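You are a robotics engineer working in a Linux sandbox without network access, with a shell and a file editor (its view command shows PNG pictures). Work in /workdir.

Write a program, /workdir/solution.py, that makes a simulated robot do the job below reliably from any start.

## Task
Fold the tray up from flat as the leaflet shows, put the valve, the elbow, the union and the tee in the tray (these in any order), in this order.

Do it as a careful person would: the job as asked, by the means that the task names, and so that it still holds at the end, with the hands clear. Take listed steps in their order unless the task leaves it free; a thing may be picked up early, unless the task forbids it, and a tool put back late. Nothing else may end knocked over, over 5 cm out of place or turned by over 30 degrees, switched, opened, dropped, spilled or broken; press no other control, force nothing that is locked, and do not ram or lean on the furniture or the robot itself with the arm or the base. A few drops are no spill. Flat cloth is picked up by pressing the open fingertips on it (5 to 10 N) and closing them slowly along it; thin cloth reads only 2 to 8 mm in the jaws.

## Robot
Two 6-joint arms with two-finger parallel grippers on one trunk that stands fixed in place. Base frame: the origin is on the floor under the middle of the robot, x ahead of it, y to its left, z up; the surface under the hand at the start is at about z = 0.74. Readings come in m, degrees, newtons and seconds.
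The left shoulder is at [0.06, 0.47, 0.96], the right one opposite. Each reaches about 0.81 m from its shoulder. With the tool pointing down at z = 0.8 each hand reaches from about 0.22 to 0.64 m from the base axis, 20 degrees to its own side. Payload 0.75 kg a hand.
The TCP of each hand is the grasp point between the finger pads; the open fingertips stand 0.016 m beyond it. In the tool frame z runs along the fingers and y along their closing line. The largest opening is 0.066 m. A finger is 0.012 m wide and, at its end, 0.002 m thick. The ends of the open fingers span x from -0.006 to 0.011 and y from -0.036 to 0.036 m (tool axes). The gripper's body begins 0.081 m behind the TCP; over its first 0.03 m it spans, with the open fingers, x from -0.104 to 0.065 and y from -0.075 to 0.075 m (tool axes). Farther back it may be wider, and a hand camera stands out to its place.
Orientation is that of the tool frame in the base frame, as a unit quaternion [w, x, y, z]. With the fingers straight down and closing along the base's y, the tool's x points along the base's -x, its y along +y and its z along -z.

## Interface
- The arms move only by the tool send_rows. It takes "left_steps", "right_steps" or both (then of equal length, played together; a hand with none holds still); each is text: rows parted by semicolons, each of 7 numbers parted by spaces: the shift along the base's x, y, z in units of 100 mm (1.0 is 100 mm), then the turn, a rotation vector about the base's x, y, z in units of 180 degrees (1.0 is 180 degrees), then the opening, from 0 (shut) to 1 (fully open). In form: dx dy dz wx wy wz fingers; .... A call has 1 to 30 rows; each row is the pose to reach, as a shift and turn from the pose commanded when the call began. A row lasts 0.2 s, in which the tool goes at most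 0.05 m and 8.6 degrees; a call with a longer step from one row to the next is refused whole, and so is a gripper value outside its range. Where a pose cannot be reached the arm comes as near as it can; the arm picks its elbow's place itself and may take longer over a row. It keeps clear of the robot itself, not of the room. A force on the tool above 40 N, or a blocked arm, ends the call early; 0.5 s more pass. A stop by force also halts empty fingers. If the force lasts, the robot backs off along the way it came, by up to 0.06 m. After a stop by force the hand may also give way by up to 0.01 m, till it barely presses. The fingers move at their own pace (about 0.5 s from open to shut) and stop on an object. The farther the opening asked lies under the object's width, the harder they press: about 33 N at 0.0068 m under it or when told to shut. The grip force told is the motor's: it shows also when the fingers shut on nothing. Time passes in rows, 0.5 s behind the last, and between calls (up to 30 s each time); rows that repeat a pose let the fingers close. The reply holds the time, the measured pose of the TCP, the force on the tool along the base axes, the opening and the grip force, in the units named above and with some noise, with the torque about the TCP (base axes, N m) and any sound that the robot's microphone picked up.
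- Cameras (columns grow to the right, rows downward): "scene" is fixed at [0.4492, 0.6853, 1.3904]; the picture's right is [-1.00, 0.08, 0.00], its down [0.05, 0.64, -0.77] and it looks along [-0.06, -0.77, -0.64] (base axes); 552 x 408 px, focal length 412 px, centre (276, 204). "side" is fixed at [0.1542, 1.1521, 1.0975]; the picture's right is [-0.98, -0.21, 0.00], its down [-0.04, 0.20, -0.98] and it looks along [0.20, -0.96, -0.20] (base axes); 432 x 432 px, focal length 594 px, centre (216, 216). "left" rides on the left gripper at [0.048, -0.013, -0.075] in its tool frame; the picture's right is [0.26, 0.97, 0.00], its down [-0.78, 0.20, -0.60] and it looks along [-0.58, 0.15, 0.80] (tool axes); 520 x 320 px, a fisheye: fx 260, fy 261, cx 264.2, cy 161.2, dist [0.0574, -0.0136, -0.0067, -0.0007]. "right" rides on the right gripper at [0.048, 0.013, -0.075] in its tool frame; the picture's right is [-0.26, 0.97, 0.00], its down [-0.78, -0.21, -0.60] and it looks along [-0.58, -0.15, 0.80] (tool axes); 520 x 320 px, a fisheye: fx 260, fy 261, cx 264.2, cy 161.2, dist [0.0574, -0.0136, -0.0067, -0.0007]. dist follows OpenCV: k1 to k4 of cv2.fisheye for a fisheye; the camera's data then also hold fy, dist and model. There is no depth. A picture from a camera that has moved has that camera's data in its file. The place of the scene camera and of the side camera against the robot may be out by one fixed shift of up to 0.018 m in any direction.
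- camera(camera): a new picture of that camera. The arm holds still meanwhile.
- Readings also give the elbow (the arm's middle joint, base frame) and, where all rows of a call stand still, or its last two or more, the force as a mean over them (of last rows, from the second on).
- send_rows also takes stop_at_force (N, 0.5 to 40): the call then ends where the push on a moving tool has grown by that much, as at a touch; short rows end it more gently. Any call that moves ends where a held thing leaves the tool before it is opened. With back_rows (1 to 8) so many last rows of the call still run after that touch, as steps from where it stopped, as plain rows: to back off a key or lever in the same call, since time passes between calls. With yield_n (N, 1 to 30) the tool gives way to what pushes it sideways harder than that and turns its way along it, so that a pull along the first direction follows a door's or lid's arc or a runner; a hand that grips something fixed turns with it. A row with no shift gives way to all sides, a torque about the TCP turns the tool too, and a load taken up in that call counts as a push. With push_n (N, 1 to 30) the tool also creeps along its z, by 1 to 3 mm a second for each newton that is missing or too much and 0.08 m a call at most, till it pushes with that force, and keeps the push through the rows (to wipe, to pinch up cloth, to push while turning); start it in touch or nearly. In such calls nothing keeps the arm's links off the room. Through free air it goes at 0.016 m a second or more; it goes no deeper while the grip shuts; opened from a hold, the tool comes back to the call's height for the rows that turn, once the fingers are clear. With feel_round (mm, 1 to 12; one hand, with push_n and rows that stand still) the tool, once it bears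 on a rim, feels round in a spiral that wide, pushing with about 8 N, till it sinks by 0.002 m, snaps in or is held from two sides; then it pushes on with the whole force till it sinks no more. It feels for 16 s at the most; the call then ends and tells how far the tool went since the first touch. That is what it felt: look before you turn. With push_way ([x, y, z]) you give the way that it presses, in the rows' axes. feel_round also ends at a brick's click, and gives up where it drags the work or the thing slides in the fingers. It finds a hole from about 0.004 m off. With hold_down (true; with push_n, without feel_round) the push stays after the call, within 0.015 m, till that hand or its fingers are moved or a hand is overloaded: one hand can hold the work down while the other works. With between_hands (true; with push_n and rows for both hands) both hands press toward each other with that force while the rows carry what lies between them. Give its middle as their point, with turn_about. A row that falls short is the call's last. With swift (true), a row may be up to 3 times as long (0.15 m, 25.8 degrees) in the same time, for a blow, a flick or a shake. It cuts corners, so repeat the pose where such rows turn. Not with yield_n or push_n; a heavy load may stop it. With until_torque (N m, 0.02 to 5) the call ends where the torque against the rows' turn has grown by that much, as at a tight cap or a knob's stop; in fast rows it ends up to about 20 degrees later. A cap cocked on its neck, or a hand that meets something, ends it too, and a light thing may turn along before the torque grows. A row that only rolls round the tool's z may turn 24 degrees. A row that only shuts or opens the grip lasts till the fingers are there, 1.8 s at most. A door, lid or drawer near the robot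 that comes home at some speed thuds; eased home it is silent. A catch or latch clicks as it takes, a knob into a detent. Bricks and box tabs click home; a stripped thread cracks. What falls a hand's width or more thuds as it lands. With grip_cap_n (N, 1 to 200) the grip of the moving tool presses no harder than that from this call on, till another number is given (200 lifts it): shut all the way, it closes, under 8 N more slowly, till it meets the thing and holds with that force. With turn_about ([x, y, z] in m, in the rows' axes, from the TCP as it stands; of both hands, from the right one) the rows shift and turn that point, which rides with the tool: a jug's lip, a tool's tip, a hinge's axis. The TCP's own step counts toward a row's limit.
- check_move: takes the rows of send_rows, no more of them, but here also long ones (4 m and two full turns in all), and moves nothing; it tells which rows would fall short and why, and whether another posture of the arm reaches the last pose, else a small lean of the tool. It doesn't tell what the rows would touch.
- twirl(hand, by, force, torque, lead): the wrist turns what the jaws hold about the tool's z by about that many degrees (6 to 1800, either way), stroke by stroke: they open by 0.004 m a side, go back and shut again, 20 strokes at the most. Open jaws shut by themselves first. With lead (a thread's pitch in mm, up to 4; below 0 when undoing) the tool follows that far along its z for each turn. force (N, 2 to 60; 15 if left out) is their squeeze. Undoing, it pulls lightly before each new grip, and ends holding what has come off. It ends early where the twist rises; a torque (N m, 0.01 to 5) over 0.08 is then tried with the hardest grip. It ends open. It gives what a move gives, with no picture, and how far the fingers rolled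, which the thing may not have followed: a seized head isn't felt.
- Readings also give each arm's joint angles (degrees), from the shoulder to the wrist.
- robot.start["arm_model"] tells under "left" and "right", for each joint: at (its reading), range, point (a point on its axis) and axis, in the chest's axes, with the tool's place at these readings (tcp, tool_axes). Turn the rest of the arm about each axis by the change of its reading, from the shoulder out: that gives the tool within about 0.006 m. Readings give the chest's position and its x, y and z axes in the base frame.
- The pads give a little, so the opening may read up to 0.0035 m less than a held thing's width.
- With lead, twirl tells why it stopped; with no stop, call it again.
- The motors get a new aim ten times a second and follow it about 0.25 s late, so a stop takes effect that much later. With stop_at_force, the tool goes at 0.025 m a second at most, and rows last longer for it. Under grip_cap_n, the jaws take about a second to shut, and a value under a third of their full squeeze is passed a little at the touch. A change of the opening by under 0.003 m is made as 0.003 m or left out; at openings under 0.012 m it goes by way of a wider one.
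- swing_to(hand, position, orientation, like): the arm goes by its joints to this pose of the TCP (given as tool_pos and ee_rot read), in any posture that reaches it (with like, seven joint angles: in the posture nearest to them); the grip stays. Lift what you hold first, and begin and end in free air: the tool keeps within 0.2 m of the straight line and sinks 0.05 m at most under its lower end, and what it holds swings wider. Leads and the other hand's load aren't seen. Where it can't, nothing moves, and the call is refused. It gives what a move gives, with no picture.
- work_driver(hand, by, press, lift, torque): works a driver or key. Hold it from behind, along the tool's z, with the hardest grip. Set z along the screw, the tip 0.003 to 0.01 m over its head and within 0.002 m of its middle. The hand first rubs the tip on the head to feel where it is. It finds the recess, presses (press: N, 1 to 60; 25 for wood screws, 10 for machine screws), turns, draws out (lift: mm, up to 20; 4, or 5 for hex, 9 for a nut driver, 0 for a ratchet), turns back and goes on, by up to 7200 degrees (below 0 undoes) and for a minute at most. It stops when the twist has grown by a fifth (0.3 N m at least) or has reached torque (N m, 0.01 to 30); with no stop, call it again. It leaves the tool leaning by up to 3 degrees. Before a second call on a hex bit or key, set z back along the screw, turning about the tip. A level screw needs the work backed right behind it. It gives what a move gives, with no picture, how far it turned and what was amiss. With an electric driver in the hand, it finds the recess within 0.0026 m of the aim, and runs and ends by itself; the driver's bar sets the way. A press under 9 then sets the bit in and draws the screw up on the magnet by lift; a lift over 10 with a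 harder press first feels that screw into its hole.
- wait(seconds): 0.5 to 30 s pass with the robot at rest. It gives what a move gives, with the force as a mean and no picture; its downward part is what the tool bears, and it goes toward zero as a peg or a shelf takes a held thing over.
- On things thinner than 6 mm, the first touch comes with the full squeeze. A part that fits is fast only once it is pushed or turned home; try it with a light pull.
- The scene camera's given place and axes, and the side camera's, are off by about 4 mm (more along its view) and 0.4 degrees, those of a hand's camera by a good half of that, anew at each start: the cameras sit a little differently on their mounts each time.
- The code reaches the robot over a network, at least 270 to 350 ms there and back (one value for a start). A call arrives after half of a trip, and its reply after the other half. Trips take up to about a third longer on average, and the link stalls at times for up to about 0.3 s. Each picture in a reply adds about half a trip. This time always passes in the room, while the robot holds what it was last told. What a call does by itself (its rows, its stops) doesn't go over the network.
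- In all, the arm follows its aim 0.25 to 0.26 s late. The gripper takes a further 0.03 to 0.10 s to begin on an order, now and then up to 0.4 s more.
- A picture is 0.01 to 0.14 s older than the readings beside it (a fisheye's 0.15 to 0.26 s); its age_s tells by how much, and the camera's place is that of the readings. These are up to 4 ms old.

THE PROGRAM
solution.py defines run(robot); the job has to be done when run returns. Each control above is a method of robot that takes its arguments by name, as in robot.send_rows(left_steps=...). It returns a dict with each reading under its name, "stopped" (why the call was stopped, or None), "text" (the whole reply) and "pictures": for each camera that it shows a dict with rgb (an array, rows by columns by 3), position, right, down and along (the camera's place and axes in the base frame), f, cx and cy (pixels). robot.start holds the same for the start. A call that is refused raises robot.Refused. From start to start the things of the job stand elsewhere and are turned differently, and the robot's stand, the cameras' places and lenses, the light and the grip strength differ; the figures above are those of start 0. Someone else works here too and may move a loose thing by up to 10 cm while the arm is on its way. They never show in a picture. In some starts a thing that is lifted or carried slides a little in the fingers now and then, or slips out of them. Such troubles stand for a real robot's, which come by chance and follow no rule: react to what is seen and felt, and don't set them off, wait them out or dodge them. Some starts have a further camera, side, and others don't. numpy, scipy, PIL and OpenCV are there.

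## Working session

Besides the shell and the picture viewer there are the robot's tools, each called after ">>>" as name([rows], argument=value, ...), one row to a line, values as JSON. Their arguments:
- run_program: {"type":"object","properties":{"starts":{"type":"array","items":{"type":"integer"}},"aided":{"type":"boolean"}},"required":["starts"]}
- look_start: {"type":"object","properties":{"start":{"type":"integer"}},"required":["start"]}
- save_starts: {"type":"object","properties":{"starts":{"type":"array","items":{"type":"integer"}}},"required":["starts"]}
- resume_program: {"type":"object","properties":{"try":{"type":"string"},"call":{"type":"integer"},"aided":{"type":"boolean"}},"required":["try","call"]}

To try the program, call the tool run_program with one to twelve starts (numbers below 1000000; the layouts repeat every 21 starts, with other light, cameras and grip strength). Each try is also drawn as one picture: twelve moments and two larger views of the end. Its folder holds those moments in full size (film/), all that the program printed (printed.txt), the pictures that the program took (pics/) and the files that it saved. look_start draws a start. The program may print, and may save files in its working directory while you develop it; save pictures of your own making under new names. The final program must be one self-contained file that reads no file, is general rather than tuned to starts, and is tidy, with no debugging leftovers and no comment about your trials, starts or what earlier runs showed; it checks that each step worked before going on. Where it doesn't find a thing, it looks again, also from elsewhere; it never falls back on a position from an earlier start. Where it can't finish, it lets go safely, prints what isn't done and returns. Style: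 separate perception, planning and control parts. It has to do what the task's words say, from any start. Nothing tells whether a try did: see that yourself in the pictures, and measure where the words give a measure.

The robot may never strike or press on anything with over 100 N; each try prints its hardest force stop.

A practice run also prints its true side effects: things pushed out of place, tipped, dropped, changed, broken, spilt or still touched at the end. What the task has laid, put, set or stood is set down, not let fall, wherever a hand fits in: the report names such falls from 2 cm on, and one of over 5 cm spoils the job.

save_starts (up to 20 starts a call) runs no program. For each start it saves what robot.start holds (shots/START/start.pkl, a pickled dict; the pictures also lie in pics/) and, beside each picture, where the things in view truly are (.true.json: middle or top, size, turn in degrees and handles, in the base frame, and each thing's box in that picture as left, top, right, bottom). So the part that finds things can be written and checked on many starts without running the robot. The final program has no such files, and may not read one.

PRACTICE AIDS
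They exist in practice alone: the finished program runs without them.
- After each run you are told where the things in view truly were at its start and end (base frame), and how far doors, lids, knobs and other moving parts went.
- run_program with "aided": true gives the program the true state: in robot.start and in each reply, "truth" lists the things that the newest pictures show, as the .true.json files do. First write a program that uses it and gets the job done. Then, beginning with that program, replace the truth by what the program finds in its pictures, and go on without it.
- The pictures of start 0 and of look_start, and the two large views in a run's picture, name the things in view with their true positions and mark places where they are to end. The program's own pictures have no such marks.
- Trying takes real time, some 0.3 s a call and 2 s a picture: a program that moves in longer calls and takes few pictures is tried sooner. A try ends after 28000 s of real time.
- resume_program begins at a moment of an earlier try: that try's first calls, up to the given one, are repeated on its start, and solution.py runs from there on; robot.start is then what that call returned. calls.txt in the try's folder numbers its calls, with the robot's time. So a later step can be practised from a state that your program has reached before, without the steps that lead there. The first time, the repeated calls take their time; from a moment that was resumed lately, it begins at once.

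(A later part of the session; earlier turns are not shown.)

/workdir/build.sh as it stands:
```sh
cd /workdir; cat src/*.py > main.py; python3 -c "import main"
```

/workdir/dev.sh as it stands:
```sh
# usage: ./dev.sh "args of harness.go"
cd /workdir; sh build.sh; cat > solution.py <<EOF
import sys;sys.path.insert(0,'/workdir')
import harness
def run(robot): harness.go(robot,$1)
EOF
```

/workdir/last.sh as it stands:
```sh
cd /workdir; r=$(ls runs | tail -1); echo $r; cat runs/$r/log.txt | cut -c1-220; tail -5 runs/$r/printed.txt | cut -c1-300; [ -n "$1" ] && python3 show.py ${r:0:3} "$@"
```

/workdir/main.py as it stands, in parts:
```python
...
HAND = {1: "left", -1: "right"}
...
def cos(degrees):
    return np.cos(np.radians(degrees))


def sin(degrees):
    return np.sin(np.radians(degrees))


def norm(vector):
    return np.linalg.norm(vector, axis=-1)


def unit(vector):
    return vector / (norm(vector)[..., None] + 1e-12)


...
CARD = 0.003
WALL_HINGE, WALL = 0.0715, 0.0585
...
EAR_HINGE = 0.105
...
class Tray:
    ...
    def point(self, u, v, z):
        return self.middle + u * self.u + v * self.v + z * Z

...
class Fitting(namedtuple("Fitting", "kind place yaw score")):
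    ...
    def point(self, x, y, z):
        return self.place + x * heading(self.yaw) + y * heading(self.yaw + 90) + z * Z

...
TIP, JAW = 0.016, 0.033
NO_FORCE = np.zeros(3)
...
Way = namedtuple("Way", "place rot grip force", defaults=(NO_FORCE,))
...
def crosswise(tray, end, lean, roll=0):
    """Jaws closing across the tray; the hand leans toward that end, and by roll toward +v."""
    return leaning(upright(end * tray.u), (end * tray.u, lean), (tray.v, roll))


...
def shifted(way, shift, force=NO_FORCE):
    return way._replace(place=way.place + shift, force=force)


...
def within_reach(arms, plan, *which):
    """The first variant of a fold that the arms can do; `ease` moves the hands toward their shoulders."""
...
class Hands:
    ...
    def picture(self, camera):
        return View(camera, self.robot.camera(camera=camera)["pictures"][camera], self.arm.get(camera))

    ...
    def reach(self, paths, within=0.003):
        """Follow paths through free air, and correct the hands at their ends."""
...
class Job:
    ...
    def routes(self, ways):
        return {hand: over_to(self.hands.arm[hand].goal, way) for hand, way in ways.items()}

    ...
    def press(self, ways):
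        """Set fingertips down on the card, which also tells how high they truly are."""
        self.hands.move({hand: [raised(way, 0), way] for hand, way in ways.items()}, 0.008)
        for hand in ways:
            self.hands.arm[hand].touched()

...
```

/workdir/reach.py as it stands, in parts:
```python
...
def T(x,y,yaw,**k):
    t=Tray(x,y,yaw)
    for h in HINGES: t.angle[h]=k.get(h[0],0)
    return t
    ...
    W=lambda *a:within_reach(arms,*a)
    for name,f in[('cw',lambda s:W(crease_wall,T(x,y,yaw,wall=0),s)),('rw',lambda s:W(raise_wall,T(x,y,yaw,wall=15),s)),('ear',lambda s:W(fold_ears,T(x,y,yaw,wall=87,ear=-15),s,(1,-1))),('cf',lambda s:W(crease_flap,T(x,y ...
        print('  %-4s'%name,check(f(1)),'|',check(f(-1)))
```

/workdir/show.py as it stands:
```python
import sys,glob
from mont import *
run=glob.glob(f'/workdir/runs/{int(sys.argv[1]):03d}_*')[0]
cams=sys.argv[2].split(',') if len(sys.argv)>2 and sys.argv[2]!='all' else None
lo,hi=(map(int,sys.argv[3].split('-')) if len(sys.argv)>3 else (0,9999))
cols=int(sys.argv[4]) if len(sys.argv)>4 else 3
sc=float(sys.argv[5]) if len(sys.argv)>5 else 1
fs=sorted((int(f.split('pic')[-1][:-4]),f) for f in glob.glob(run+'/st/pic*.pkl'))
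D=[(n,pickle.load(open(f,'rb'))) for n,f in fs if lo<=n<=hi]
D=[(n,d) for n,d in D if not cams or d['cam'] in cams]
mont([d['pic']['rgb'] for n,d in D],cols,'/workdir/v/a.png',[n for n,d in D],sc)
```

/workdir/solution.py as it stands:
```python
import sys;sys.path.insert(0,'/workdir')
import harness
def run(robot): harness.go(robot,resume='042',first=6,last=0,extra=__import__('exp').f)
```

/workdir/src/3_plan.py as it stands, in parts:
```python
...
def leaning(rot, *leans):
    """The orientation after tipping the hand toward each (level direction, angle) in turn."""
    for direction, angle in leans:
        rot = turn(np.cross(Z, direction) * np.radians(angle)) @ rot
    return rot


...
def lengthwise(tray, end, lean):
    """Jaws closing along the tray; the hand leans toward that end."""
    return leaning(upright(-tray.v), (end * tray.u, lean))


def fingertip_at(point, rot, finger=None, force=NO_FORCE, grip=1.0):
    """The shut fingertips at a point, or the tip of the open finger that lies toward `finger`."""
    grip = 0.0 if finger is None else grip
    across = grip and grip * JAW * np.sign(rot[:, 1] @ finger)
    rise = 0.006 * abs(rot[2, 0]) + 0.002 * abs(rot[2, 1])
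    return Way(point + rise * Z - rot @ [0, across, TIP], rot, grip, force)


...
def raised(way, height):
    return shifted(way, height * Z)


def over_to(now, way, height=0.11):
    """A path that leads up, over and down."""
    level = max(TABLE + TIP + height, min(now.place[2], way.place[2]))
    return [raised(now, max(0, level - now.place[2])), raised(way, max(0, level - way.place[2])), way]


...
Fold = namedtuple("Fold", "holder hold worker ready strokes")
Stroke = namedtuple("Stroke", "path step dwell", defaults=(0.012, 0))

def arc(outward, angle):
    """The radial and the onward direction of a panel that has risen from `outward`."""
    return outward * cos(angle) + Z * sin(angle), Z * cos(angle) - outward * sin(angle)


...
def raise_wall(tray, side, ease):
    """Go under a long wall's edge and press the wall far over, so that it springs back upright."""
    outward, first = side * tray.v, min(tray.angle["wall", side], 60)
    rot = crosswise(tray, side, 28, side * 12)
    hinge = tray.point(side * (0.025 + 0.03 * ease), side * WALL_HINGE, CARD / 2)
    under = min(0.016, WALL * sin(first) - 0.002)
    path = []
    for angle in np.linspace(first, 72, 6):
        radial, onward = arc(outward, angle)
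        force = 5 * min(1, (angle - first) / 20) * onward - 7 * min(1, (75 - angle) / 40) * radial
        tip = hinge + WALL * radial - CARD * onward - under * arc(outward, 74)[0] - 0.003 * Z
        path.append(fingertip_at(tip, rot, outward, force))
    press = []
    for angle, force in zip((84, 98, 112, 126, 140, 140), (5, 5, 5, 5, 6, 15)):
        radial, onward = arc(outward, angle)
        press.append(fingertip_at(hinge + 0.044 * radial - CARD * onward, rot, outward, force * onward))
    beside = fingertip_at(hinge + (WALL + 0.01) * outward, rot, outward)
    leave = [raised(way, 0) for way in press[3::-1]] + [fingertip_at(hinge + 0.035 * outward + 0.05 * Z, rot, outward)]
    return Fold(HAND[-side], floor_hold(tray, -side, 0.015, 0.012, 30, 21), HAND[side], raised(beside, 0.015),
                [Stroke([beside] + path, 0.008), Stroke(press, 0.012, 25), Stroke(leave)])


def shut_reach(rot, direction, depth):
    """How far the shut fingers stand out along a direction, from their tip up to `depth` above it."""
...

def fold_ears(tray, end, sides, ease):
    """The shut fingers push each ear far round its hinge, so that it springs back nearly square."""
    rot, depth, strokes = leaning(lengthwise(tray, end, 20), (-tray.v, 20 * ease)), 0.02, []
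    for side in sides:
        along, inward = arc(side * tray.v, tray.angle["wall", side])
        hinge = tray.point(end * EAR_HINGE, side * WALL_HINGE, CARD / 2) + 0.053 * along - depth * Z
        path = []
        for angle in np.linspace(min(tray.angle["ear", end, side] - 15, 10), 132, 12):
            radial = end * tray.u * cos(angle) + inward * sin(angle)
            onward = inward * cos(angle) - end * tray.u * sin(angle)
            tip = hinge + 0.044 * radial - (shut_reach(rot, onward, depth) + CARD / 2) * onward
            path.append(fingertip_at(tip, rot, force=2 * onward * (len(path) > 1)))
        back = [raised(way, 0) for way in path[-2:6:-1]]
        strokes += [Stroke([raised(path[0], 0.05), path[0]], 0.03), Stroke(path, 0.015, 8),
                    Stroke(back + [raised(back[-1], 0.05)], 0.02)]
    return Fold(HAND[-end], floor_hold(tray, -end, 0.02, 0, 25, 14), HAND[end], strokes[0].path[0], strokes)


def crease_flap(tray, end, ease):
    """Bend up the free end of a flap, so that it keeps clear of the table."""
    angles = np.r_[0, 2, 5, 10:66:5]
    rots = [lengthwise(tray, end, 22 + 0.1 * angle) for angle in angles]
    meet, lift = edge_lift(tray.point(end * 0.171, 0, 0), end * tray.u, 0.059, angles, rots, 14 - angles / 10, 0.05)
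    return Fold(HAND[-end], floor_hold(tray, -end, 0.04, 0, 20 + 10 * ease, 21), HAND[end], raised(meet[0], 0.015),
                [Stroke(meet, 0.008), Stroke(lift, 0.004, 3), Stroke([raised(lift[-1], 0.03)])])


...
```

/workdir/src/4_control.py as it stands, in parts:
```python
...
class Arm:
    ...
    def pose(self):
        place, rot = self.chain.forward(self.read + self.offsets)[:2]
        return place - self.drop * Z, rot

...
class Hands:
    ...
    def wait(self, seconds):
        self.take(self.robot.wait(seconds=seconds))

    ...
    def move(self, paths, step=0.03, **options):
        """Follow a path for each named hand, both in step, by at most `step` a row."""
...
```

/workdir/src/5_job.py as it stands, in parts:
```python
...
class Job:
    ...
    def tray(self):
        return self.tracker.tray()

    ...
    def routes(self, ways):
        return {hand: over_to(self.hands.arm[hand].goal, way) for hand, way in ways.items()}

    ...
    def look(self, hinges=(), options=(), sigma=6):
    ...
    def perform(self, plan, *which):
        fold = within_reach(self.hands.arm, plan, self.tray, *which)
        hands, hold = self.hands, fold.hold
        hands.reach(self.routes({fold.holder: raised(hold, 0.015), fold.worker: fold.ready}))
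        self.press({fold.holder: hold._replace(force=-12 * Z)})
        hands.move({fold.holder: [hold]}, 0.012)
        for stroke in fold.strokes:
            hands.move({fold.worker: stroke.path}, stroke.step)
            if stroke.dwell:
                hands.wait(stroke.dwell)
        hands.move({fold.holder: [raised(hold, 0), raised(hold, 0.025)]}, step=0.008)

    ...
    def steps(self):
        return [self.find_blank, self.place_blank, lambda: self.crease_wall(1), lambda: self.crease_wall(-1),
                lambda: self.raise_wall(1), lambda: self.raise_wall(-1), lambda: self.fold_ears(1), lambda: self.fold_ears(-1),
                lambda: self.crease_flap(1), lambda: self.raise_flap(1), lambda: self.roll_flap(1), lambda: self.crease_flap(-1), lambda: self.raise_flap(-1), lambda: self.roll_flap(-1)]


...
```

View /workdir/v/a.png

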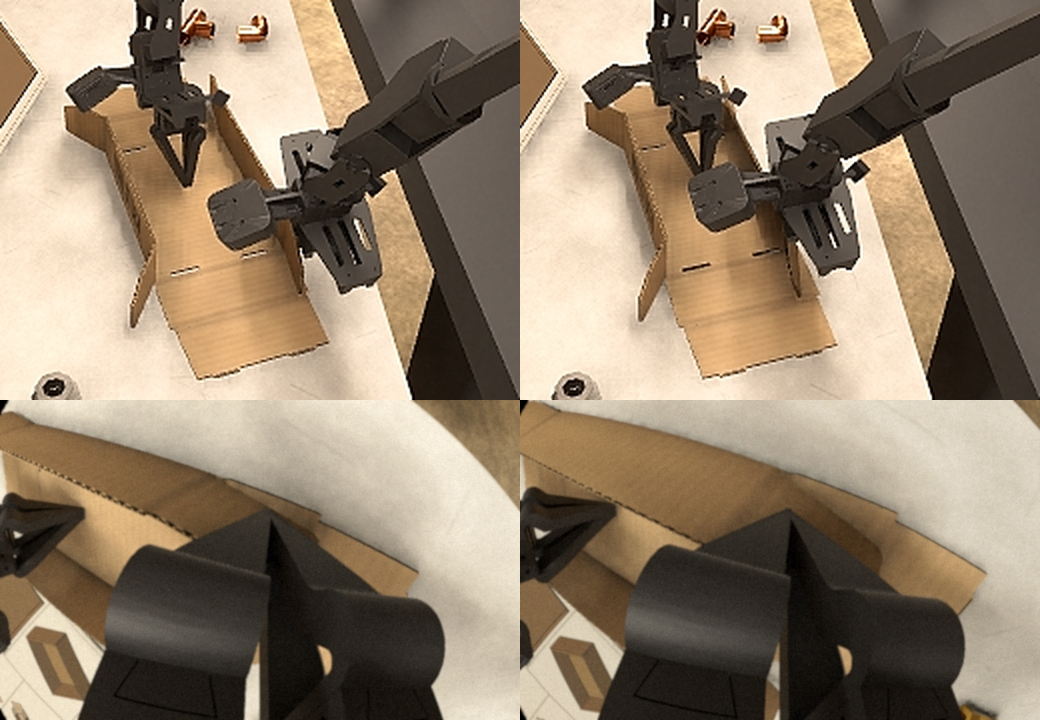

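```bash
cd /workdir
python3 - <<'EOF'
s=open('src/3_plan.py').read()
a=s.index("def fold_ears");b=s.index("def crease_flap")
s=s[:a]+'''def fold_ear(tray, end, side, ease):
    """Push an ear far round its hinge, while the other hand's flank keeps its wall from tipping in."""
    wall = min(tray.angle["wall", side], 79)
    along, inward = arc(side * tray.v, wall)
    prop = lengthwise(tray, -end, 25)
    v = WALL_HINGE + WALL * cos(wall) - CARD / 2 - shut_reach(prop, side * tray.v, WALL * sin(wall))
    hold = fingertip_at(tray.point(-end * 0.02, side * v, CARD), prop, force=-16 * Z)
    rot, depth, path = leaning(lengthwise(tray, end, 20), (-tray.v, 20 * ease)), 0.02, []
    hinge = tray.point(end * EAR_HINGE, side * WALL_HINGE, CARD / 2) + 0.053 * along - depth * Z
    for angle in np.linspace(min(tray.angle["ear", end, side] - 15, 10), 134, 12):
        radial = end * tray.u * cos(angle) + inward * sin(angle)
        onward = inward * cos(angle) - end * tray.u * sin(angle)
        tip = hinge + 0.044 * radial - (shut_reach(rot, onward, depth) + CARD / 2) * onward
        path.append(fingertip_at(tip, rot, force=2 * onward * (len(path) > 1)))
    back = [raised(way, 0) for way in path[-2:6:-1]]
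    return Fold(HAND[-end], hold, HAND[end], path[0], [Stroke(path, 0.015, 10), Stroke(back + [raised(back[-1], 0.05)], 0.02)])


'''+s[b:]
s=s.replace('''Stroke = namedtuple("Stroke", "path step dwell", defaults=(0.012, 0))''','''# It dwells at the end of a stroke for so many seconds, and if firm, presses on till it has got there.
Stroke = namedtuple("Stroke", "path step dwell firm", defaults=(0.012, 0, False))''')
s=s.replace("zip((84, 98, 112, 126, 140, 140), (5, 5, 5, 5, 6, 15))","zip((84, 98, 112, 126, 138, 147), (5, 5, 5, 5, 6, 9))")
s=s.replace("Stroke(press, 0.012, 25)","Stroke(press, 0.012, 28, True)")
open('src/3_plan.py','w').write(s)
s=open('src/4_control.py').read()
s+='''
    def bear_on(self, hand, seconds):
        """Keep a hand that presses on something yielding at its goal, by pressing more or less."""
        arm = self.arm[hand]
        for share in (0.05, 0.1, 0.15, 0.25, 0.45):
            way = unit(arm.goal.force)
            force = norm(arm.goal.force) + 600 * (arm.goal.place - arm.pose()[0]) @ way
            self.move({hand: [arm.goal._replace(force=np.clip(force, 2, 20) * way)]})
            self.wait(share * seconds)
'''
open('src/4_control.py','w').write(s)
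s=open('src/5_job.py').read()
s=s.replace("""            if stroke.dwell:
""","""            if stroke.firm:
                hands.bear_on(fold.worker, stroke.dwell)
            elif stroke.dwell:
""")
a=s.index("    def fold_ears");b=s.index("    def crease_flap")
s=s[:a]+'''    def fold_ear(self, end, side):
        self.perform(fold_ear, end, side)
        self.look([("ear", end, side)], [[82]] + [[angle] for angle in range(-45, 46, 10)])

'''+s[b:]
s=s.replace("lambda: self.fold_ears(1), lambda: self.fold_ears(-1),","lambda: (self.fold_ear(1, 1), self.fold_ear(1, -1)), lambda: (self.fold_ear(-1, 1), self.fold_ear(-1, -1)),")
s=s.replace("over_to(self.hands.arm[hand].goal, way)","over_to(self.hands.arm[hand].goal, way)")
open('src/5_job.py','w').write(s)
s=open('reach.py').read()
s=s.replace("('ear',lambda s:W(fold_ears,T(x,y,yaw,wall=87,ear=-15),s,(1,-1)))","('ear',lambda s:W(fold_ear,T(x,y,yaw,wall=87,ear=-20),s,1)),('ear',lambda s:W(fold_ear,T(x,y,yaw,wall=87,ear=-20),s,-1))")
open('reach.py','w').write(s)
EOF
sh dev.sh "resume='042',first=4,last=10"; python3 reach.py | grep -E "ear|^0"
```

```text
0.395 0.01 11
  ear  r   10 j1@1  l   28 j1@1  | l   21 j1@1  r    5 j1@1 
  ear  r   23 j1@1  l   41 j1@13 | l   28 j1@1  r   35 j1@13
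0.41 0 15
  ear  r    7 j1@1  l   28 j1@1  | l   19 j1@1  r    6 j1@1 
  ear  r   22 j1@1  l   39 j1@13 | l   25 j1@1  r   33 j1@13
0.425 -0.01 19
  ear  r    3 j1@1  l   27 j1@1  | l   17 j1@1  r    6 j1@1 
  ear  r   21 j1@1  l   37 j1@13 | l   23 j1@1  r   31 j1@13
0.445 0 15
  ear  r   -2 j1@1  l   27 j1@1  | l   14 j1@1  r    3 j1@1 
  ear  r   18 j1@1  l   36 j1@13 | l   22 j1@1  r   29 j1@13
0.445 -0.01 11
  ear  r    3 j1@1  l   18 j1@1  | l   12 j1@1  r   10 j1@1 
  ear  r   20 j1@1  l   34 j1@13 | l   21 j1@1  r   32 j1@13
0.445 0.01 19
  ear  r  -80 j1@1  l   29 j1@1  | l   17 j1@1  r  -85 j1@2 
  ear  r   16 j1@1  l   37 j1@13 | l   23 j1@1  r   27 j1@13
```

>>> resume_program(try="042_start0", call=47, aided=true)

```text
start 0: the program ran to its end; ended at 476 s after 119 calls; force stops 0; side effects: none; picture: runs/044_start0/film.png
truly, at the start (base frame, m): tray middle [0.347, -0.01, 0.741], turned 78.0 degrees; valve middle [0.398, 0.339, 0.763], turned 95.0 degrees; tray inside top [0.344, -0.009, 0.743], turned 78.0 degrees; elbow middle [0.296, -0.331, 0.752], turned -92.0 degrees; union middle [0.54, 0.269, 0.761], turned 174.0 degrees; tee middle [0.375, -0.342, 0.752], turned 66.0 degrees; tray right outer wall middle [0.375, 0.125, 0.741], turned to 0.0 degrees (shut 90.0, open 0.0); tray right wall top middle [0.382, 0.156, 0.741], turned to 0.0 degrees (shut 90.0, open 0.0); tray right back ear middle [0.278, 0.144, 0.741], turned to 0.0 degrees (shut 90.0, open 0.0); tray right inner wall middle [0.388, 0.188, 0.741], turned to 0.0 degrees (shut 90.0, open 0.0); tray back wall middle [0.249, 0.01, 0.741], turned to -0.0 degrees (shut 90.0, open 0.0); tray right front ear middle [0.472, 0.104, 0.741], turned to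 0.0 degrees (shut 90.0, open 0.0); tray front wall middle [0.446, -0.03, 0.741], turned to 0.0 degrees (shut 90.0, open 0.0); tray left outer wall middle [0.32, -0.145, 0.741], turned to 0.0 degrees (shut 90.0, open 0.0); tray left wall top middle [0.313, -0.176, 0.741], turned to 0.0 degrees (shut 90.0, open 0.0); tray left inner wall middle [0.307, -0.208, 0.741], turned to 0.0 degrees (shut 90.0, open 0.0)
truly, at the end (base frame, m): tray middle [0.418, 0.005, 0.741], turned 104.0 degrees; valve middle [0.398, 0.339, 0.763], turned 95.0 degrees; tray inside top [0.414, 0.004, 0.743], turned 104.0 degrees; elbow middle [0.296, -0.331, 0.752], turned -92.0 degrees; union middle [0.54, 0.269, 0.761], turned 174.0 degrees; tee middle [0.375, -0.342, 0.752], turned 66.0 degrees; tray right inner wall middle [0.389, 0.12, 0.807], turned to 62.2 degrees (shut 90.0, open 0.0); tray right wall top middle [0.383, 0.145, 0.791], turned to 38.3 degrees (shut 90.0, open 0.0); tray right outer wall middle [0.387, 0.127, 0.764], turned to 51.9 degrees (shut 90.0, open 0.0); tray left front ear middle [0.485, -0.091, 0.772], turned to 82.6 degrees (shut 90.0, open 0.0); tray left back ear middle [0.403, -0.109, 0.772], turned to 86.2 degrees (shut 90.0, open 0.0); tray left inner wall middle [0.467, -0.191, 0.742], turned to -0.0 degrees (shut 90.0, open 0.0); tray right front ear middle [0.432, 0.12, 0.772], turned to 83.4 degrees (shut 90.0, open 0.0); tray right back ear middle [0.351, 0.098, 0.772], turned to 87.0 degrees (shut 90.0, open 0.0); tray left wall top middle [0.459, -0.16, 0.742], turned to 0.1 degrees (shut 90.0, open 0.0); tray left outer wall middle [0.451, -0.129, 0.742], turned to 0.2 degrees (shut 90.0, open 0.0)
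truly, parts that move: tray right outer wall turns from 90 (shut) to 0 (open) degrees: 0 at the start, 0 to 92.5 on the way, 51.9 at the end; tray right wall top turns from 90 (shut) to 0 (open) degrees: 0 at the start, 0 to 74 on the way, 38.3 at the end; tray right back ear turns from 90 (shut) to 0 (open) degrees: 0 at the start, -28.2 to 149.9 on the way, 87 at the end; tray right inner wall turns from 90 (shut) to 0 (open) degrees: 0 at the start, -1.6 to 111.4 on the way, 62.2 at the end; tray back wall turns from 90 (shut) to 0 (open) degrees: -0 at the start, -0 to 147.1 on the way, 84.1 at the end; tray right front ear turns from 90 (shut) to 0 (open) degrees: 0 at the start, -27.9 to 140.5 on the way, 83.4 at the end; tray front wall turns from 90 (shut) to 0 (open) degrees: 0 at the start, 0 to 146.4 on the way, 84.1 at the end; tray left outer wall turns from 90 (shut) to 0 (open) degrees: 0 at the start, 0 to 4.2 on the way, 0.2 at the end
```

```bash
cd /workdir; ./last.sh | cut -c1-150 | awk '/== step 10/{p=1} p||/FIT|true|==|!!|lost|Error|Trouble|W 1[345]|W [0-9]+ 1[345]|E.* 1[0-4][0-9] .*L/'
```

```text
== step 4 at call 47 t=110.6
[53] l e=[ 4  9 -1]/0.7 d5 F=[ 1  7 13] (410 3 13.3) W 140 20 E -9 0 -9 0 L 0 0 -0? R 0 0 -0?
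[54] l e=[ 4  7 -2]/0.6 d5 F=[-2 10 10] (410 3 13.3) W 142 20 E -16 0 -16 0 L 0 0 -0? R 0 0 -0?
[56] l e=[ 4  6 -4]/0.7 d5 F=[-4 10  9] (410 3 13.3) W 145 20 E -23 0 -23 0 L 0 0 -0? R 0 0 -0?
[58] l e=[ 4  5 -5]/0.7 d5 F=[-2  9  6] (410 3 13.3) W 146 20 E -28 0 -28 0 L 0 0 -0? R 0 0 -0?
[60] l e=[ 4  6 -4]/0.8 d5 F=[1 6 3] (410 3 13.3) W 145 20 E -27 0 -27 0 L 0 0 -0? R 0 0 -0?
[62] l e=[ 4  6 -3]/0.6 d5 F=[0 8 6] (410 3 13.3) W 145 20 E -25 0 -25 0 L 0 0 -0? R 0 0 -0?
[68] FIT True 273 296 (411 3 13.3) W 88 18 E -14 0 -14 -0 L 0 -0 -0 R -0 -0 -0 
      true (409 3 13.0) W 87? 20? E -13 0 -13 0 L 0 0 -0 R 0 0 -0
== step 5 at call 68 t=175.2
[73] r e=[-2 -5 -3]/1.5 d4 F=[ -8 -15  16] (410 4 13.9) W 87 143 E -13 -16 -13 -16 L 0 0 -0? R 0 0 -0?
[74] r e=[-2 -4 -5]/1.5 d4 F=[ -4 -11  13] (410 4 13.9) W 87 146 E -13 -26 -13 -26 L 0 0 -0? R 0 0 -0?
[76] r e=[-1 -4 -5]/1.5 d4 F=[ -5 -10   9] (410 4 13.9) W 87 147 E -13 -28 -13 -28 L 0 0 -0? R 0 0 -0?
[78] r e=[-1 -4 -4]/1.5 d4 F=[-5 -7  8] (410 4 13.9) W 87 147 E -13 -28 -13 -28 L 0 0 -0? R 0 0 -0?
[80] r e=[-1 -4 -4]/1.4 d4 F=[-4 -6  6] (410 4 13.9) W 87 146 E -13 -28 -13 -28 L 0 0 -0? R 0 0 -0?
[82] r e=[ 0 -4 -2]/1.2 d4 F=[-2 -6  4] (410 4 13.9) W 87 145 E -13 -25 -13 -25 L 0 0 -0? R 0 0 -0?
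[88] FIT True 290 343 (412 3 13.6) W 88 88 E -14 -14 -14 -14 L -0 -0 -0 R -0 -0 -0 
      true (411 4 14.0) W 87? 87? E -13 -13 -13 -13 L 0 0 -0 R 0 0 -0
== step 6 at call 88 t=239.2
[92] l e=[1 4 2]/0.3 d3 F=[ 4 -1  1] (411 4 13.9) W 84 87 E 139 -13 -13 -13? L 0 0 -0 R 0 0 -0?
[98] FIT True 280 324 (414 4 14.0) W 85 87 E 82 -14 -14 -14 L -0 -0 -0 R -0 -0 -0 
      true (412 4 14.0) W 83? 87? E 83 -13 -13 -13 L 0 0 -0 R 0 0 -0
[108] FIT True 280 297 (414 5 14.0) W 84 83 E 83 83 -14 -14 L -0 -0 -0 R -0 -0 -0 
      true (413 6 14.0) W 83? 78? E 83 87 -13 -13 L 0 0 -0 R 0 0 -0
== step 7 at call 108 t=306.9
[112] r e=[-4  3  0]/0.3 d4 F=[-3 -3  1] (413 5 13.9) W 87 78 E 83 87 142 -13 L 0 0? -0? R 0 0 -0
[118] FIT True 274 283 (416 4 13.9) W 83 80 E 83 84 83 -14 L 0 -0 -0 R -0 -0 -0 
      true (414 4 14.0) W 82? 78? E 83 87 83 -13 L 0 0 -0 R 0 0 -0
[122] r e=[ 0  0 -2]/0.4 d4 F=[-3 -2  2] (415 3 13.9) W 82 86 E 83 87 83 147 L 0 0? -0? R 0 0 -0
[128] FIT True 250 250 (417 3 13.9) W 83 81 E 83 84 82 83 L 0 -0 -0 R -0 -0 -0 
      true (415 3 14.0) W 82? 81? E 83 87 83 86 L 0 0 -0 R 0 0 -0
== step 8 at call 128 t=374.7
[140] FIT True 256 255 (417 2 13.9) W 83 81 E 83 85 82 83 L 0 12 13 R 0 -0 -0 
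      true (416 3 14.0) W 82? 81? E 83 87 83 86 L 0 9 18 R 0 0 -0
== step 9 at call 140 t=407.6
[152] FIT True 258 266 (418 4 13.9) W 82 82 E 83 85 82 84 L 50 8 8 R 0 -0 -0 
      true (417 4 14.0) W 82? 81? E 83 87 83 86 L 50 9 6 R 0 0 -0
== step 10 at call 152 t=443.9
[153] r e=[ 0 -1  0]/0.5 d4 l e=[0 1 3]/0.2 d2 (417 4 13.9) W 82 81 E 83 87 83 86 L 50? 9 6 R 0 0 -0?
[154] r e=[ 0 -1  0]/0.6 d4 F=[-4 -3 20] (417 5 13.9) W 82 81 E 83? 87 83 86 L 50? 9 6 R 0 0 -0
[155] r e=[ 0 -1  0]/0.8 d4 F=[-1  0 32] (417 5 13.9) W 82 81 E 83? 87 83 86 L 50? 9 6 R 0 0 -0
[156] l e=[-1  0  0]/0.5 d2 F=[ 3 -1  2] (417 5 13.9) W 82 81 E 86 87 83 86 L 72 12 12 R 0 0? -0?
[157] l e=[ 1  1 -2]/0.5 d2 F=[ 5 -2  3] (417 5 13.9) W 81 81 E 107 105 83 86 L 92 52 31 R 0 0? -0?
[158] l e=[0 1 0]/0.2 d2 F=[4 0 4] (417 5 13.9) W 82 82 E 94 94 83 86 L 91 66 56 R 0 0? -0?
[159] l e=[0 0 1]/0.3 d2 F=[ 4 -3  4] (417 5 13.9) W 84 84 E 90 90 83 86 L 89 74 88 R 0 0? -0?
[160] l e=[1 1 1]/0.6 d2 (417 4 13.9) W 84 84 E 90 90 83 86 L 90 69 111 R 0 0? -0?
[162] l e=[0 2 0]/0.6 d2 (417 4 13.9) W 84 84 E 84 87 83 86 L 52 38 62 R 0 0? -0?
[163] r e=[ 0  0 -3]/0.7 d4 (418 5 13.9) W 84 84 E 83 87 83 86 L 52 38 62 R 0 0? -0?
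[164] l e=[1 0 0]/0.7 d2 r e=[ 0  0 -2]/0.4 d4 (418 5 14.0) W 84? 84? E 83 87 83 86 L 52 38 62 R 0 0 -0
[166] FIT True 233 231 (419 4 13.9) W 85 84 E 83 85 82 84 L 52 59 60 R 0 -0 -0 
      true (418 5 14.0) W 84? 84? E 83 87 83 86 L 52 38 62 R 0 0 -0
== step 11 at call 166 t=475.4
```

```bash
cd /workdir
cat > exp.py <<'EOF'
from main import *
def f(job,P):
    H=job.hands;end=1
    fold=within_reach(H.arm,roll_flap,job.tray,end);hold=fold.hold;W=fold.worker;tray=job.tray;A=H.arm[W]
    H.reach(job.routes({fold.holder: raised(hold, 0.015), fold.worker: fold.ready}))
    job.press({fold.holder: hold._replace(force=-12 * Z)});H.move({fold.holder:[hold]},0.012)
    s=fold.strokes
    for k in s[:3]:H.move({W:k.path},k.step)
    def pinch(z,w,down): return Way(tray.point(end*0.105,0,z+TIP),lengthwise(tray,end,0),w/66,-down*Z)
    def go(*ways):
        H.move({W:list(ways)},0.005);print('    open',A.opening,P.last[W+'_finger_force'])
        if 'click' in H.heard: print('CLICK');return True
    def seq():
        yield go(shifted(pinch(0.036,26,3),-0.005*tray.u,-3*Z))
        yield go(*[pinch(0.036,8,3)]*3)
        yield go(pinch(0.028,8,10))
        yield go(pinch(0.020,8,14))
        yield go(pinch(0.012,8,16))
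        yield go(*[pinch(0.034,20,0)]*2)
        yield go(*[pinch(0.034,5,0)]*3)
        yield go(pinch(0.030,5,12))
        yield go(pinch(0.024,5,18))
        yield go(pinch(0.016,5,20))
    for r in seq():
        if r:break
    H.picture('left');H.picture('right')
    go(*[A.goal._replace(grip=0.6,force=NO_FORCE)]*3)
    go(raised(A.goal,0.07))
EOF
sh dev.sh "resume='044',first=10,last=0,extra=__import__('exp').f"
```

```text
(no output)
```

>>> resume_program(try="044_start0", call=152, aided=true)

```text
start 0: the program ran to its end; ended at 468 s after 10 calls; force stops 1, the hardest at 42 N; side effects: van tray is still touched; van tray right side is still touched; van tray right inner is still touched; picture: runs/045_start0/film.png
truly, at the start (base frame, m): tray middle [0.347, -0.01, 0.741], turned 78.0 degrees; valve middle [0.398, 0.339, 0.763], turned 95.0 degrees; tray inside top [0.344, -0.009, 0.743], turned 78.0 degrees; elbow middle [0.296, -0.331, 0.752], turned -92.0 degrees; union middle [0.54, 0.269, 0.761], turned 174.0 degrees; tee middle [0.375, -0.342, 0.752], turned 66.0 degrees; tray right outer wall middle [0.375, 0.125, 0.741], turned to 0.0 degrees (shut 90.0, open 0.0); tray right wall top middle [0.382, 0.156, 0.741], turned to 0.0 degrees (shut 90.0, open 0.0); tray right back ear middle [0.278, 0.144, 0.741], turned to 0.0 degrees (shut 90.0, open 0.0); tray right inner wall middle [0.388, 0.188, 0.741], turned to 0.0 degrees (shut 90.0, open 0.0); tray back wall middle [0.249, 0.01, 0.741], turned to -0.0 degrees (shut 90.0, open 0.0); tray right front ear middle [0.472, 0.104, 0.741], turned to 0.0 degrees (shut 90.0, open 0.0); tray front wall middle [0.446, -0.03, 0.741], turned to 0.0 degrees (shut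 90.0, open 0.0); tray left outer wall middle [0.32, -0.145, 0.741], turned to 0.0 degrees (shut 90.0, open 0.0); tray left wall top middle [0.313, -0.176, 0.741], turned to 0.0 degrees (shut 90.0, open 0.0); tray left inner wall middle [0.307, -0.208, 0.741], turned to 0.0 degrees (shut 90.0, open 0.0)
truly, at the end (base frame, m): tray middle [0.417, 0.005, 0.741], turned 104.0 degrees; valve middle [0.398, 0.339, 0.763], turned 95.0 degrees; tray inside top [0.413, 0.004, 0.743], turned 104.0 degrees; elbow middle [0.296, -0.331, 0.752], turned -92.0 degrees; union middle [0.54, 0.269, 0.761], turned 174.0 degrees; tee middle [0.375, -0.342, 0.752], turned 66.0 degrees; tray right wall top middle [0.392, 0.106, 0.8], turned to 80.2 degrees (shut 90.0, open 0.0); tray right inner wall middle [0.394, 0.096, 0.773], turned to 85.6 degrees (shut 90.0, open 0.0); tray right outer wall middle [0.391, 0.11, 0.771], turned to 90.4 degrees (shut 90.0, open 0.0); tray right back ear middle [0.351, 0.096, 0.772], turned to 90.5 degrees (shut 90.0, open 0.0); tray right front ear middle [0.432, 0.117, 0.772], turned to 90.5 degrees (shut 90.0, open 0.0); tray left back ear middle [0.402, -0.109, 0.772], turned to 86.3 degrees (shut 90.0, open 0.0); tray left front ear middle [0.485, -0.091, 0.772], turned to 82.6 degrees (shut 90.0, open 0.0); tray back wall middle [0.345, -0.013, 0.771], turned to 84.8 degrees (shut 90.0, open 0.0); tray front wall middle [0.489, 0.023, 0.771], turned to 84.8 degrees (shut 90.0, open 0.0); tray left outer wall middle [0.451, -0.128, 0.742], turned to 0.2 degrees (shut 90.0, open 0.0)
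truly, parts that move: tray right outer wall turns from 90 (shut) to 0 (open) degrees: 0 at the start, 0 to 92.5 on the way, 90.4 at the end; tray right wall top turns from 90 (shut) to 0 (open) degrees: 0 at the start, 0 to 86.4 on the way, 80.2 at the end; tray right back ear turns from 90 (shut) to 0 (open) degrees: 0 at the start, -28.2 to 149.9 on the way, 90.5 at the end; tray right inner wall turns from 90 (shut) to 0 (open) degrees: 0 at the start, -1.6 to 85.6 on the way, 85.6 at the end; tray back wall turns from 90 (shut) to 0 (open) degrees: -0 at the start, -0 to 147.1 on the way, 84.8 at the end; tray right front ear turns from 90 (shut) to 0 (open) degrees: 0 at the start, -27.9 to 140.5 on the way, 90.5 at the end; tray front wall turns from 90 (shut) to 0 (open) degrees: 0 at the start, 0 to 146.4 on the way, 84.8 at the end; tray left outer wall turns from 90 (shut) to 0 (open) degrees: 0 at the start, 0 to 0.5 on the way, 0.2 at the end
```

```bash
cd /workdir; ./last.sh | cut -c1-150
```

```text
045_start0
== step 10 at call 152 t=444.7
[153] r e=[-1  0 -1]/0.4 d4 l e=[0 0 2]/0.1 d2 (417 4 13.9) W 82 81 E 83? 87 83 86 L 50 9 6 R 0 0 -0?
[154] r e=[-1 -1  0]/0.6 d4 F=[-3 -2 19] (417 5 13.9) W 82 81 E 83? 87 83 86 L 50? 9 6 R 0 0 -0
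[155] r e=[-1 -1  0]/0.6 d4 F=[-1  0 28] (417 5 13.9) W 82 81 E 83? 87 83 86 L 50? 9 6 R 0 0 -0
[156] l e=[-1  0  0]/0.4 d2 F=[ 3 -2  1] (417 5 13.9) W 82 81 E 86 87 83 86 L 72 12 12 R 0 0? -0?
[157] l e=[ 1  1 -3]/0.3 d2 F=[ 3 -1  3] (417 5 13.9) W 81 81 E 107 105 83 86 L 92 53 31 R 0 0? -0?
[158] l e=[ 0  1 -1]/0.4 d2 F=[3 0 3] (417 5 13.9) W 82 82 E 93 93 83 86 L 90 69 56 R 0 0? -0?
[159] l e=[0 0 0]/0.4 d2 F=[3 0 2] (417 5 13.9) W 84 84 E 90 90 83 86 L 89 84 67 R 0 0? -0?
    open 0.0243 1.6
[160] l e=[-1  0  0]/0.4 d2 F=[-5  1  0] (417 5 13.9) W 85 85 E 90 90 83 86 L 89 86 78 R 0 0? -0?
    open 0.0158 22.3
[161] l e=[-2  1  8]/0.5 d2 F=[ 2 -2 24] (417 5 13.9) W 85 85 E 90 90 83 86 L 90 82 84 R 0 0? -0?
    open 0.0154 19.7
   !! 162 stops so far: 1, the hardest at 42 N
   !! 162 stopped in row 4 (left hand): the force on the tool passed its limit at 42 N (the readings are from after the stop); the commanded pose is n
[162] l e=[0 0 0]/0.0 d2 (417 5 13.9) W 85 85 E 90 90 83 86 L 90 80 86 R 0 0? -0?
Traceback (most recent call last):
  File "/workdir/harness.py", line 80, in go
    if extra: extra(job,P)
              ~~~~~^^^^^^^
  File "/workdir/exp.py", line 24, in f
    for r in seq():
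             ~~~^^
  File "/workdir/exp.py", line 17, in seq
    yield go(pinch(0.020,8,14))
          ~~^^^^^^^^^^^^^^^^^^^
  File "/workdir/exp.py", line 11, in go
    H.move({W:list(ways)},0.005);print('    open',A.opening,P.last[W+'_finger_force'])
    ~~~~~~^^^^^^^^^^^^^^^^^^^^^^
  File "/workdir/harness.py", line 52, in move2
    try: move(self,paths,*a,**kw)
         ~~~~^^^^^^^^^^^^^^^^^^^^
  File "/workdir/main.py", line 924, in move
    self.send(rows, **options)
    ~~~~~~~~~^^^^^^^^^^^^^^^^^
  File "/workdir/main.py", line 941, in send
    raise Trouble(f"a move ended early: {reply['stopped'] or 'out of reach'}")
main.Trouble: a move ended early: stopped in row 4 (left hand): the force on the tool passed its limit at 42 N (the readings are from after the stop);
```

```bash
cd /workdir
cat > exp.py <<'EOF'
from main import *
def f(job,P):
    H=job.hands;end=1
    fold=within_reach(H.arm,roll_flap,job.tray,end);hold=fold.hold;W=fold.worker;tray=job.tray;A=H.arm[W]
    H.reach(job.routes({fold.holder: raised(hold, 0.015), fold.worker: fold.ready}))
    job.press({fold.holder: hold._replace(force=-12 * Z)});H.move({fold.holder:[hold]},0.012)
    s=fold.strokes
    for k in s[:4]:H.move({W:k.path},k.step)
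    def pinch(z,w,down): return Way(tray.point(end*0.105,0,z+TIP),lengthwise(tray,end,0),w/66,-down*Z)
    def go(*ways,**k):
        H.move({W:list(ways)},0.005,**k);print('    open',A.opening,P.last[W+'_finger_force'])
        if 'click' in H.heard: print('CLICK');return True
    def seq():
        yield go(*[pinch(0.017,0,0)]*4)
        yield go(*[pinch(0.017,0,0)]*4,grip_cap_n=10)
        yield go(pinch(0.016,0,6))
        yield go(pinch(0.015,0,11))
        yield go(pinch(0.013,0,15))
        yield go(pinch(0.011,0,18))
        yield go(*[pinch(0.011,0,18)]*4,grip_cap_n=6)
        yield go(*[pinch(0.009,0,18)]*4,grip_cap_n=14)
    for r in seq():
        if r:break
    go(raised(A.goal,0));H.picture('right')
    go(*[A.goal._replace(grip=0.6,force=NO_FORCE)]*3,grip_cap_n=200)
    go(raised(A.goal,0.07))
EOF
sh dev.sh "resume='044',first=10,last=0,extra=__import__('exp').f"
```

```text
(no output)
```

>>> resume_program(try="044_start0", call=152, aided=true)

```text
start 0: the program ran to its end; ended at 482 s after 19 calls; force stops 0; side effects: van tray is still touched; picture: runs/046_start0/film.png
truly, at the start (base frame, m): tray middle [0.347, -0.01, 0.741], turned 78.0 degrees; valve middle [0.398, 0.339, 0.763], turned 95.0 degrees; tray inside top [0.344, -0.009, 0.743], turned 78.0 degrees; elbow middle [0.296, -0.331, 0.752], turned -92.0 degrees; union middle [0.54, 0.269, 0.761], turned 174.0 degrees; tee middle [0.375, -0.342, 0.752], turned 66.0 degrees; tray right outer wall middle [0.375, 0.125, 0.741], turned to 0.0 degrees (shut 90.0, open 0.0); tray right wall top middle [0.382, 0.156, 0.741], turned to 0.0 degrees (shut 90.0, open 0.0); tray right back ear middle [0.278, 0.144, 0.741], turned to 0.0 degrees (shut 90.0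, open 0.0); tray right inner wall middle [0.388, 0.188, 0.741], turned to 0.0 degrees (shut 90.0, open 0.0); tray back wall middle [0.249, 0.01, 0.741], turned to -0.0 degrees (shut 90.0, open 0.0); tray right front ear middle [0.472, 0.104, 0.741], turned to 0.0 degrees (shut 90.0, open 0.0); tray front wall middle [0.446, -0.03, 0.741], turned to 0.0 degrees (shut 90.0, open 0.0); tray left outer wall middle [0.32, -0.145, 0.741], turned to 0.0 degrees (shut 90.0, open 0.0); tray left wall top middle [0.313, -0.176, 0.741], turned to 0.0 degrees (shut 90.0, open 0.0); tray left inner wall middle [0.307, -0.208, 0.741], turned to 0.0 degrees (shut 90.0, open 0.0)
truly, at the end (base frame, m): tray middle [0.417, 0.005, 0.741], turned 104.0 degrees; valve middle [0.398, 0.339, 0.763], turned 95.0 degrees; tray inside top [0.413, 0.004, 0.743], turned 104.0 degrees; elbow middle [0.296, -0.331, 0.752], turned -92.0 degrees; union middle [0.54, 0.269, 0.761], turned 174.0 degrees; tee middle [0.375, -0.342, 0.752], turned 66.0 degrees; tray right wall top middle [0.392, 0.107, 0.8], turned to 74.4 degrees (shut 90.0, open 0.0); tray right inner wall middle [0.393, 0.103, 0.773], turned to 104.7 degrees (shut 90.0, open 0.0); tray right outer wall middle [0.391, 0.11, 0.771], turned to 89.7 degrees (shut 90.0, open 0.0); tray left back ear middle [0.402, -0.11, 0.772], turned to 86.2 degrees (shut 90.0, open 0.0); tray right front ear middle [0.433, 0.117, 0.772], turned to 89.6 degrees (shut 90.0, open 0.0); tray right back ear middle [0.351, 0.096, 0.772], turned to 89.6 degrees (shut 90.0, open 0.0); tray left front ear middle [0.485, -0.091, 0.772], turned to 82.6 degrees (shut 90.0, open 0.0); tray back wall middle [0.345, -0.014, 0.771], turned to 84.3 degrees (shut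 90.0, open 0.0); tray front wall middle [0.49, 0.023, 0.771], turned to 84.3 degrees (shut 90.0, open 0.0); tray left outer wall middle [0.451, -0.129, 0.742], turned to 0.2 degrees (shut 90.0, open 0.0)
truly, parts that move: tray right outer wall turns from 90 (shut) to 0 (open) degrees: 0 at the start, 0 to 92.5 on the way, 89.7 at the end; tray right wall top turns from 90 (shut) to 0 (open) degrees: 0 at the start, 0 to 75.8 on the way, 74.4 at the end; tray right back ear turns from 90 (shut) to 0 (open) degrees: 0 at the start, 0 to 105.3 on the way, 89.6 at the end; tray right inner wall turns from 90 (shut) to 0 (open) degrees: 0 at the start, 0 to 111.4 on the way, 104.7 at the end; tray back wall turns from 90 (shut) to 0 (open) degrees: -0 at the start, -0 to 84.3 on the way, 84.3 at the end; tray right front ear turns from 90 (shut) to 0 (open) degrees: 0 at the start, 0 to 106.8 on the way, 89.6 at the end; tray front wall turns from 90 (shut) to 0 (open) degrees: 0 at the start, 0 to 84.3 on the way, 84.3 at the end; tray left outer wall turns from 90 (shut) to 0 (open) degrees: 0 at the start, 0 to 0.3 on the way, 0.2 at the end
```

```bash
cd /workdir; ./last.sh | cut -c1-150 | tail -n +8
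```

```text
[158] l e=[1 1 0]/0.3 d2 F=[ 2 -1  5] (417 5 13.9) W 82 82 E 94 94 83 86 L 91 67 56 R 0 0? -0?
[159] l e=[0 1 1]/0.4 d2 F=[ 3 -1  4] (417 5 13.9) W 84 84 E 90 90 83 86 L 89 76 86 R 0 0? -0?
[160] l e=[1 1 2]/0.6 d2 (417 5 13.9) W 84 84 E 90 90 83 86 L 90 69 111 R 0 0? -0?
    open 0.0083 22.3
[161] l e=[1 1 2]/0.6 d2 (417 5 13.9) W 84 84 E 90 90 83 86 L 90 69 111 R 0 0? -0?
    open 0.0083 22.3
[162] l e=[1 1 3]/0.6 d2 F=[ 4 -3 17] (417 5 13.9) W 84 84 E 90 90 83 86 L 90 69 111 R 0 0? -0?
    open 0.0083 21.5
[163] l e=[1 1 4]/0.6 d2 F=[ 3 -2 23] (417 5 13.9) W 84 84 E 90 90 83 86 L 90 69 111 R 0 0? -0?
    open 0.0083 22.2
[164] l e=[1 1 5]/0.6 d2 F=[ 2 -2 25] (417 5 13.9) W 84 84 E 90 90 83 86 L 90 70 110 R 0 0? -0?
    open 0.0083 22.4
[165] l e=[1 1 6]/0.4 d2 F=[ 2 -2 28] (417 5 13.9) W 84 84 E 90 90 83 86 L 90 71 109 R 0 0? -0?
    open 0.0085 22.4
[166] l e=[2 1 5]/0.4 d2 F=[ 2 -1 30] (417 5 13.9) W 84 84 E 90 90 83 86 L 90 72 108 R 0 0? -0?
    open 0.0083 22.4
[167] l e=[1 1 6]/0.4 d2 F=[ 3 -1 29] (417 5 13.9) W 84 84 E 90 90 83 86 L 90 75 106 R 0 0? -0?
    open 0.0083 22.1
[168] l e=[1 1 6]/0.4 d2 (417 5 13.9) W 84 84 E 90 90 83 86 L 90 76 104 R 0 0? -0?
    open 0.0083 22.5
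[170] l e=[-2  3  7]/1.1 d2 F=[ 2 -1  0] (417 5 13.9) W 84 84 E 90 90 83 86 L 90 74 105 R 0 0? -0?
    open 0.0394 0.1
[171] l e=[0 2 1]/0.6 d2 (417 5 13.9) W 84 84 E 90 90 83 86 L 90 74 105 R 0 0? -0?
    open 0.0394 0.0
```

```bash
cd /workdir
python3 - <<'EOF'
s=open('exp.py').read()
a=s.index("    def seq");
s=s[:a]+'''    def seq():
        yield go(*[pinch(0.017,0,0)]*4)
        yield go(*[pinch(0.017,7,0)]*4)
        yield go(pinch(0.016,7,8))
        yield go(pinch(0.014,7,14))
        yield go(pinch(0.012,7,18))
        yield go(*[pinch(0.012,7,18)]*6)
    for r in seq():
        if r:break
    go(raised(A.goal,0))
    go(*[A.goal._replace(grip=0.6,force=NO_FORCE)]*3)
    go(raised(A.goal,0.07))
    top=fingertip_at(tray.point(end*0.105,0,0.061),crosswise(tray,end,0))
    H.reach({W:[raised(top,0.02)]})
    for F in (5,12,20,26):
        if go(top._replace(force=-F*Z)):break
    go(raised(top,0.04))
'''
open('exp.py','w').write(s)
EOF
sh dev.sh "resume='044',first=10,last=0,extra=__import__('exp').f"
```

```text
(no output)
```

>>> resume_program(try="044_start0", call=152, aided=true)

```text
start 0: the program ran to its end; ended at 498 s after 24 calls; force stops 0; side effects: van tray is still touched; picture: runs/047_start0/film.png
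truly, at the start (base frame, m): tray middle [0.347, -0.01, 0.741], turned 78.0 degrees; valve middle [0.398, 0.339, 0.763], turned 95.0 degrees; tray inside top [0.344, -0.009, 0.743], turned 78.0 degrees; elbow middle [0.296, -0.331, 0.752], turned -92.0 degrees; union middle [0.54, 0.269, 0.761], turned 174.0 degrees; tee middle [0.375, -0.342, 0.752], turned 66.0 degrees; tray right outer wall middle [0.375, 0.125, 0.741], turned to 0.0 degrees (shut 90.0, open 0.0); tray right wall top middle [0.382, 0.156, 0.741], turned to 0.0 degrees (shut 90.0, open 0.0); tray right back ear middle [0.278, 0.144, 0.741], turned to 0.0 degrees (shut 90.0, open 0.0); tray right inner wall middle [0.388, 0.188, 0.741], turned to 0.0 degrees (shut 90.0, open 0.0); tray back wall middle [0.249, 0.01, 0.741], turned to -0.0 degrees (shut 90.0, open 0.0); tray right front ear middle [0.472, 0.104, 0.741], turned to 0.0 degrees (shut 90.0, open 0.0); tray front wall middle [0.446, -0.03, 0.741], turned to 0.0 degrees (shut 90.0, open 0.0); tray left outer wall middle [0.32, -0.145, 0.741], turned to 0.0 degrees (shut 90.0, open 0.0); tray left wall top middle [0.313, -0.176, 0.741], turned to 0.0 degrees (shut 90.0, open 0.0); tray left inner wall middle [0.307, -0.208, 0.741], turned to 0.0 degrees (shut 90.0, open 0.0)
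truly, at the end (base frame, m): tray middle [0.417, 0.005, 0.741], turned 104.0 degrees; valve middle [0.398, 0.339, 0.763], turned 95.0 degrees; tray inside top [0.414, 0.004, 0.743], turned 104.0 degrees; elbow middle [0.296, -0.331, 0.752], turned -92.0 degrees; union middle [0.54, 0.269, 0.761], turned 174.0 degrees; tee middle [0.375, -0.342, 0.752], turned 66.0 degrees; tray right inner wall middle [0.388, 0.124, 0.804], turned to 64.7 degrees (shut 90.0, open 0.0); tray left back ear middle [0.404, -0.109, 0.771], turned to 86.2 degrees (shut 90.0, open 0.0); tray left front ear middle [0.484, -0.091, 0.771], turned to 82.5 degrees (shut 90.0, open 0.0); tray right wall top middle [0.382, 0.148, 0.787], turned to 39.6 degrees (shut 90.0, open 0.0); tray back wall middle [0.347, -0.013, 0.771], turned to 87.0 degrees (shut 90.0, open 0.0); tray front wall middle [0.488, 0.022, 0.771], turned to 86.9 degrees (shut 90.0, open 0.0); tray right back ear middle [0.351, 0.099, 0.771], turned to 84.4 degrees (shut 90.0, open 0.0); tray right front ear middle [0.431, 0.119, 0.771], turned to 84.3 degrees (shut 90.0, open 0.0); tray left outer wall middle [0.451, -0.129, 0.742], turned to 0.2 degrees (shut 90.0, open 0.0); tray right outer wall middle [0.386, 0.129, 0.763], turned to 46.9 degrees (shut 90.0, open 0.0)
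truly, parts that move: tray right outer wall turns from 90 (shut) to 0 (open) degrees: 0 at the start, 0 to 92.5 on the way, 46.9 at the end; tray right wall top turns from 90 (shut) to 0 (open) degrees: 0 at the start, 0 to 76.4 on the way, 39.6 at the end; tray right back ear turns from 90 (shut) to 0 (open) degrees: 0 at the start, 0 to 105.3 on the way, 84.4 at the end; tray right inner wall turns from 90 (shut) to 0 (open) degrees: 0 at the start, 0 to 111.1 on the way, 64.7 at the end; tray back wall turns from 90 (shut) to 0 (open) degrees: -0 at the start, -0 to 87 on the way, 87 at the end; tray right front ear turns from 90 (shut) to 0 (open) degrees: 0 at the start, 0 to 106.8 on the way, 84.3 at the end; tray front wall turns from 90 (shut) to 0 (open) degrees: 0 at the start, 0 to 86.9 on the way, 86.9 at the end; tray left outer wall turns from 90 (shut) to 0 (open) degrees: 0 at the start, 0 to 0.3 on the way, 0.2 at the end
```

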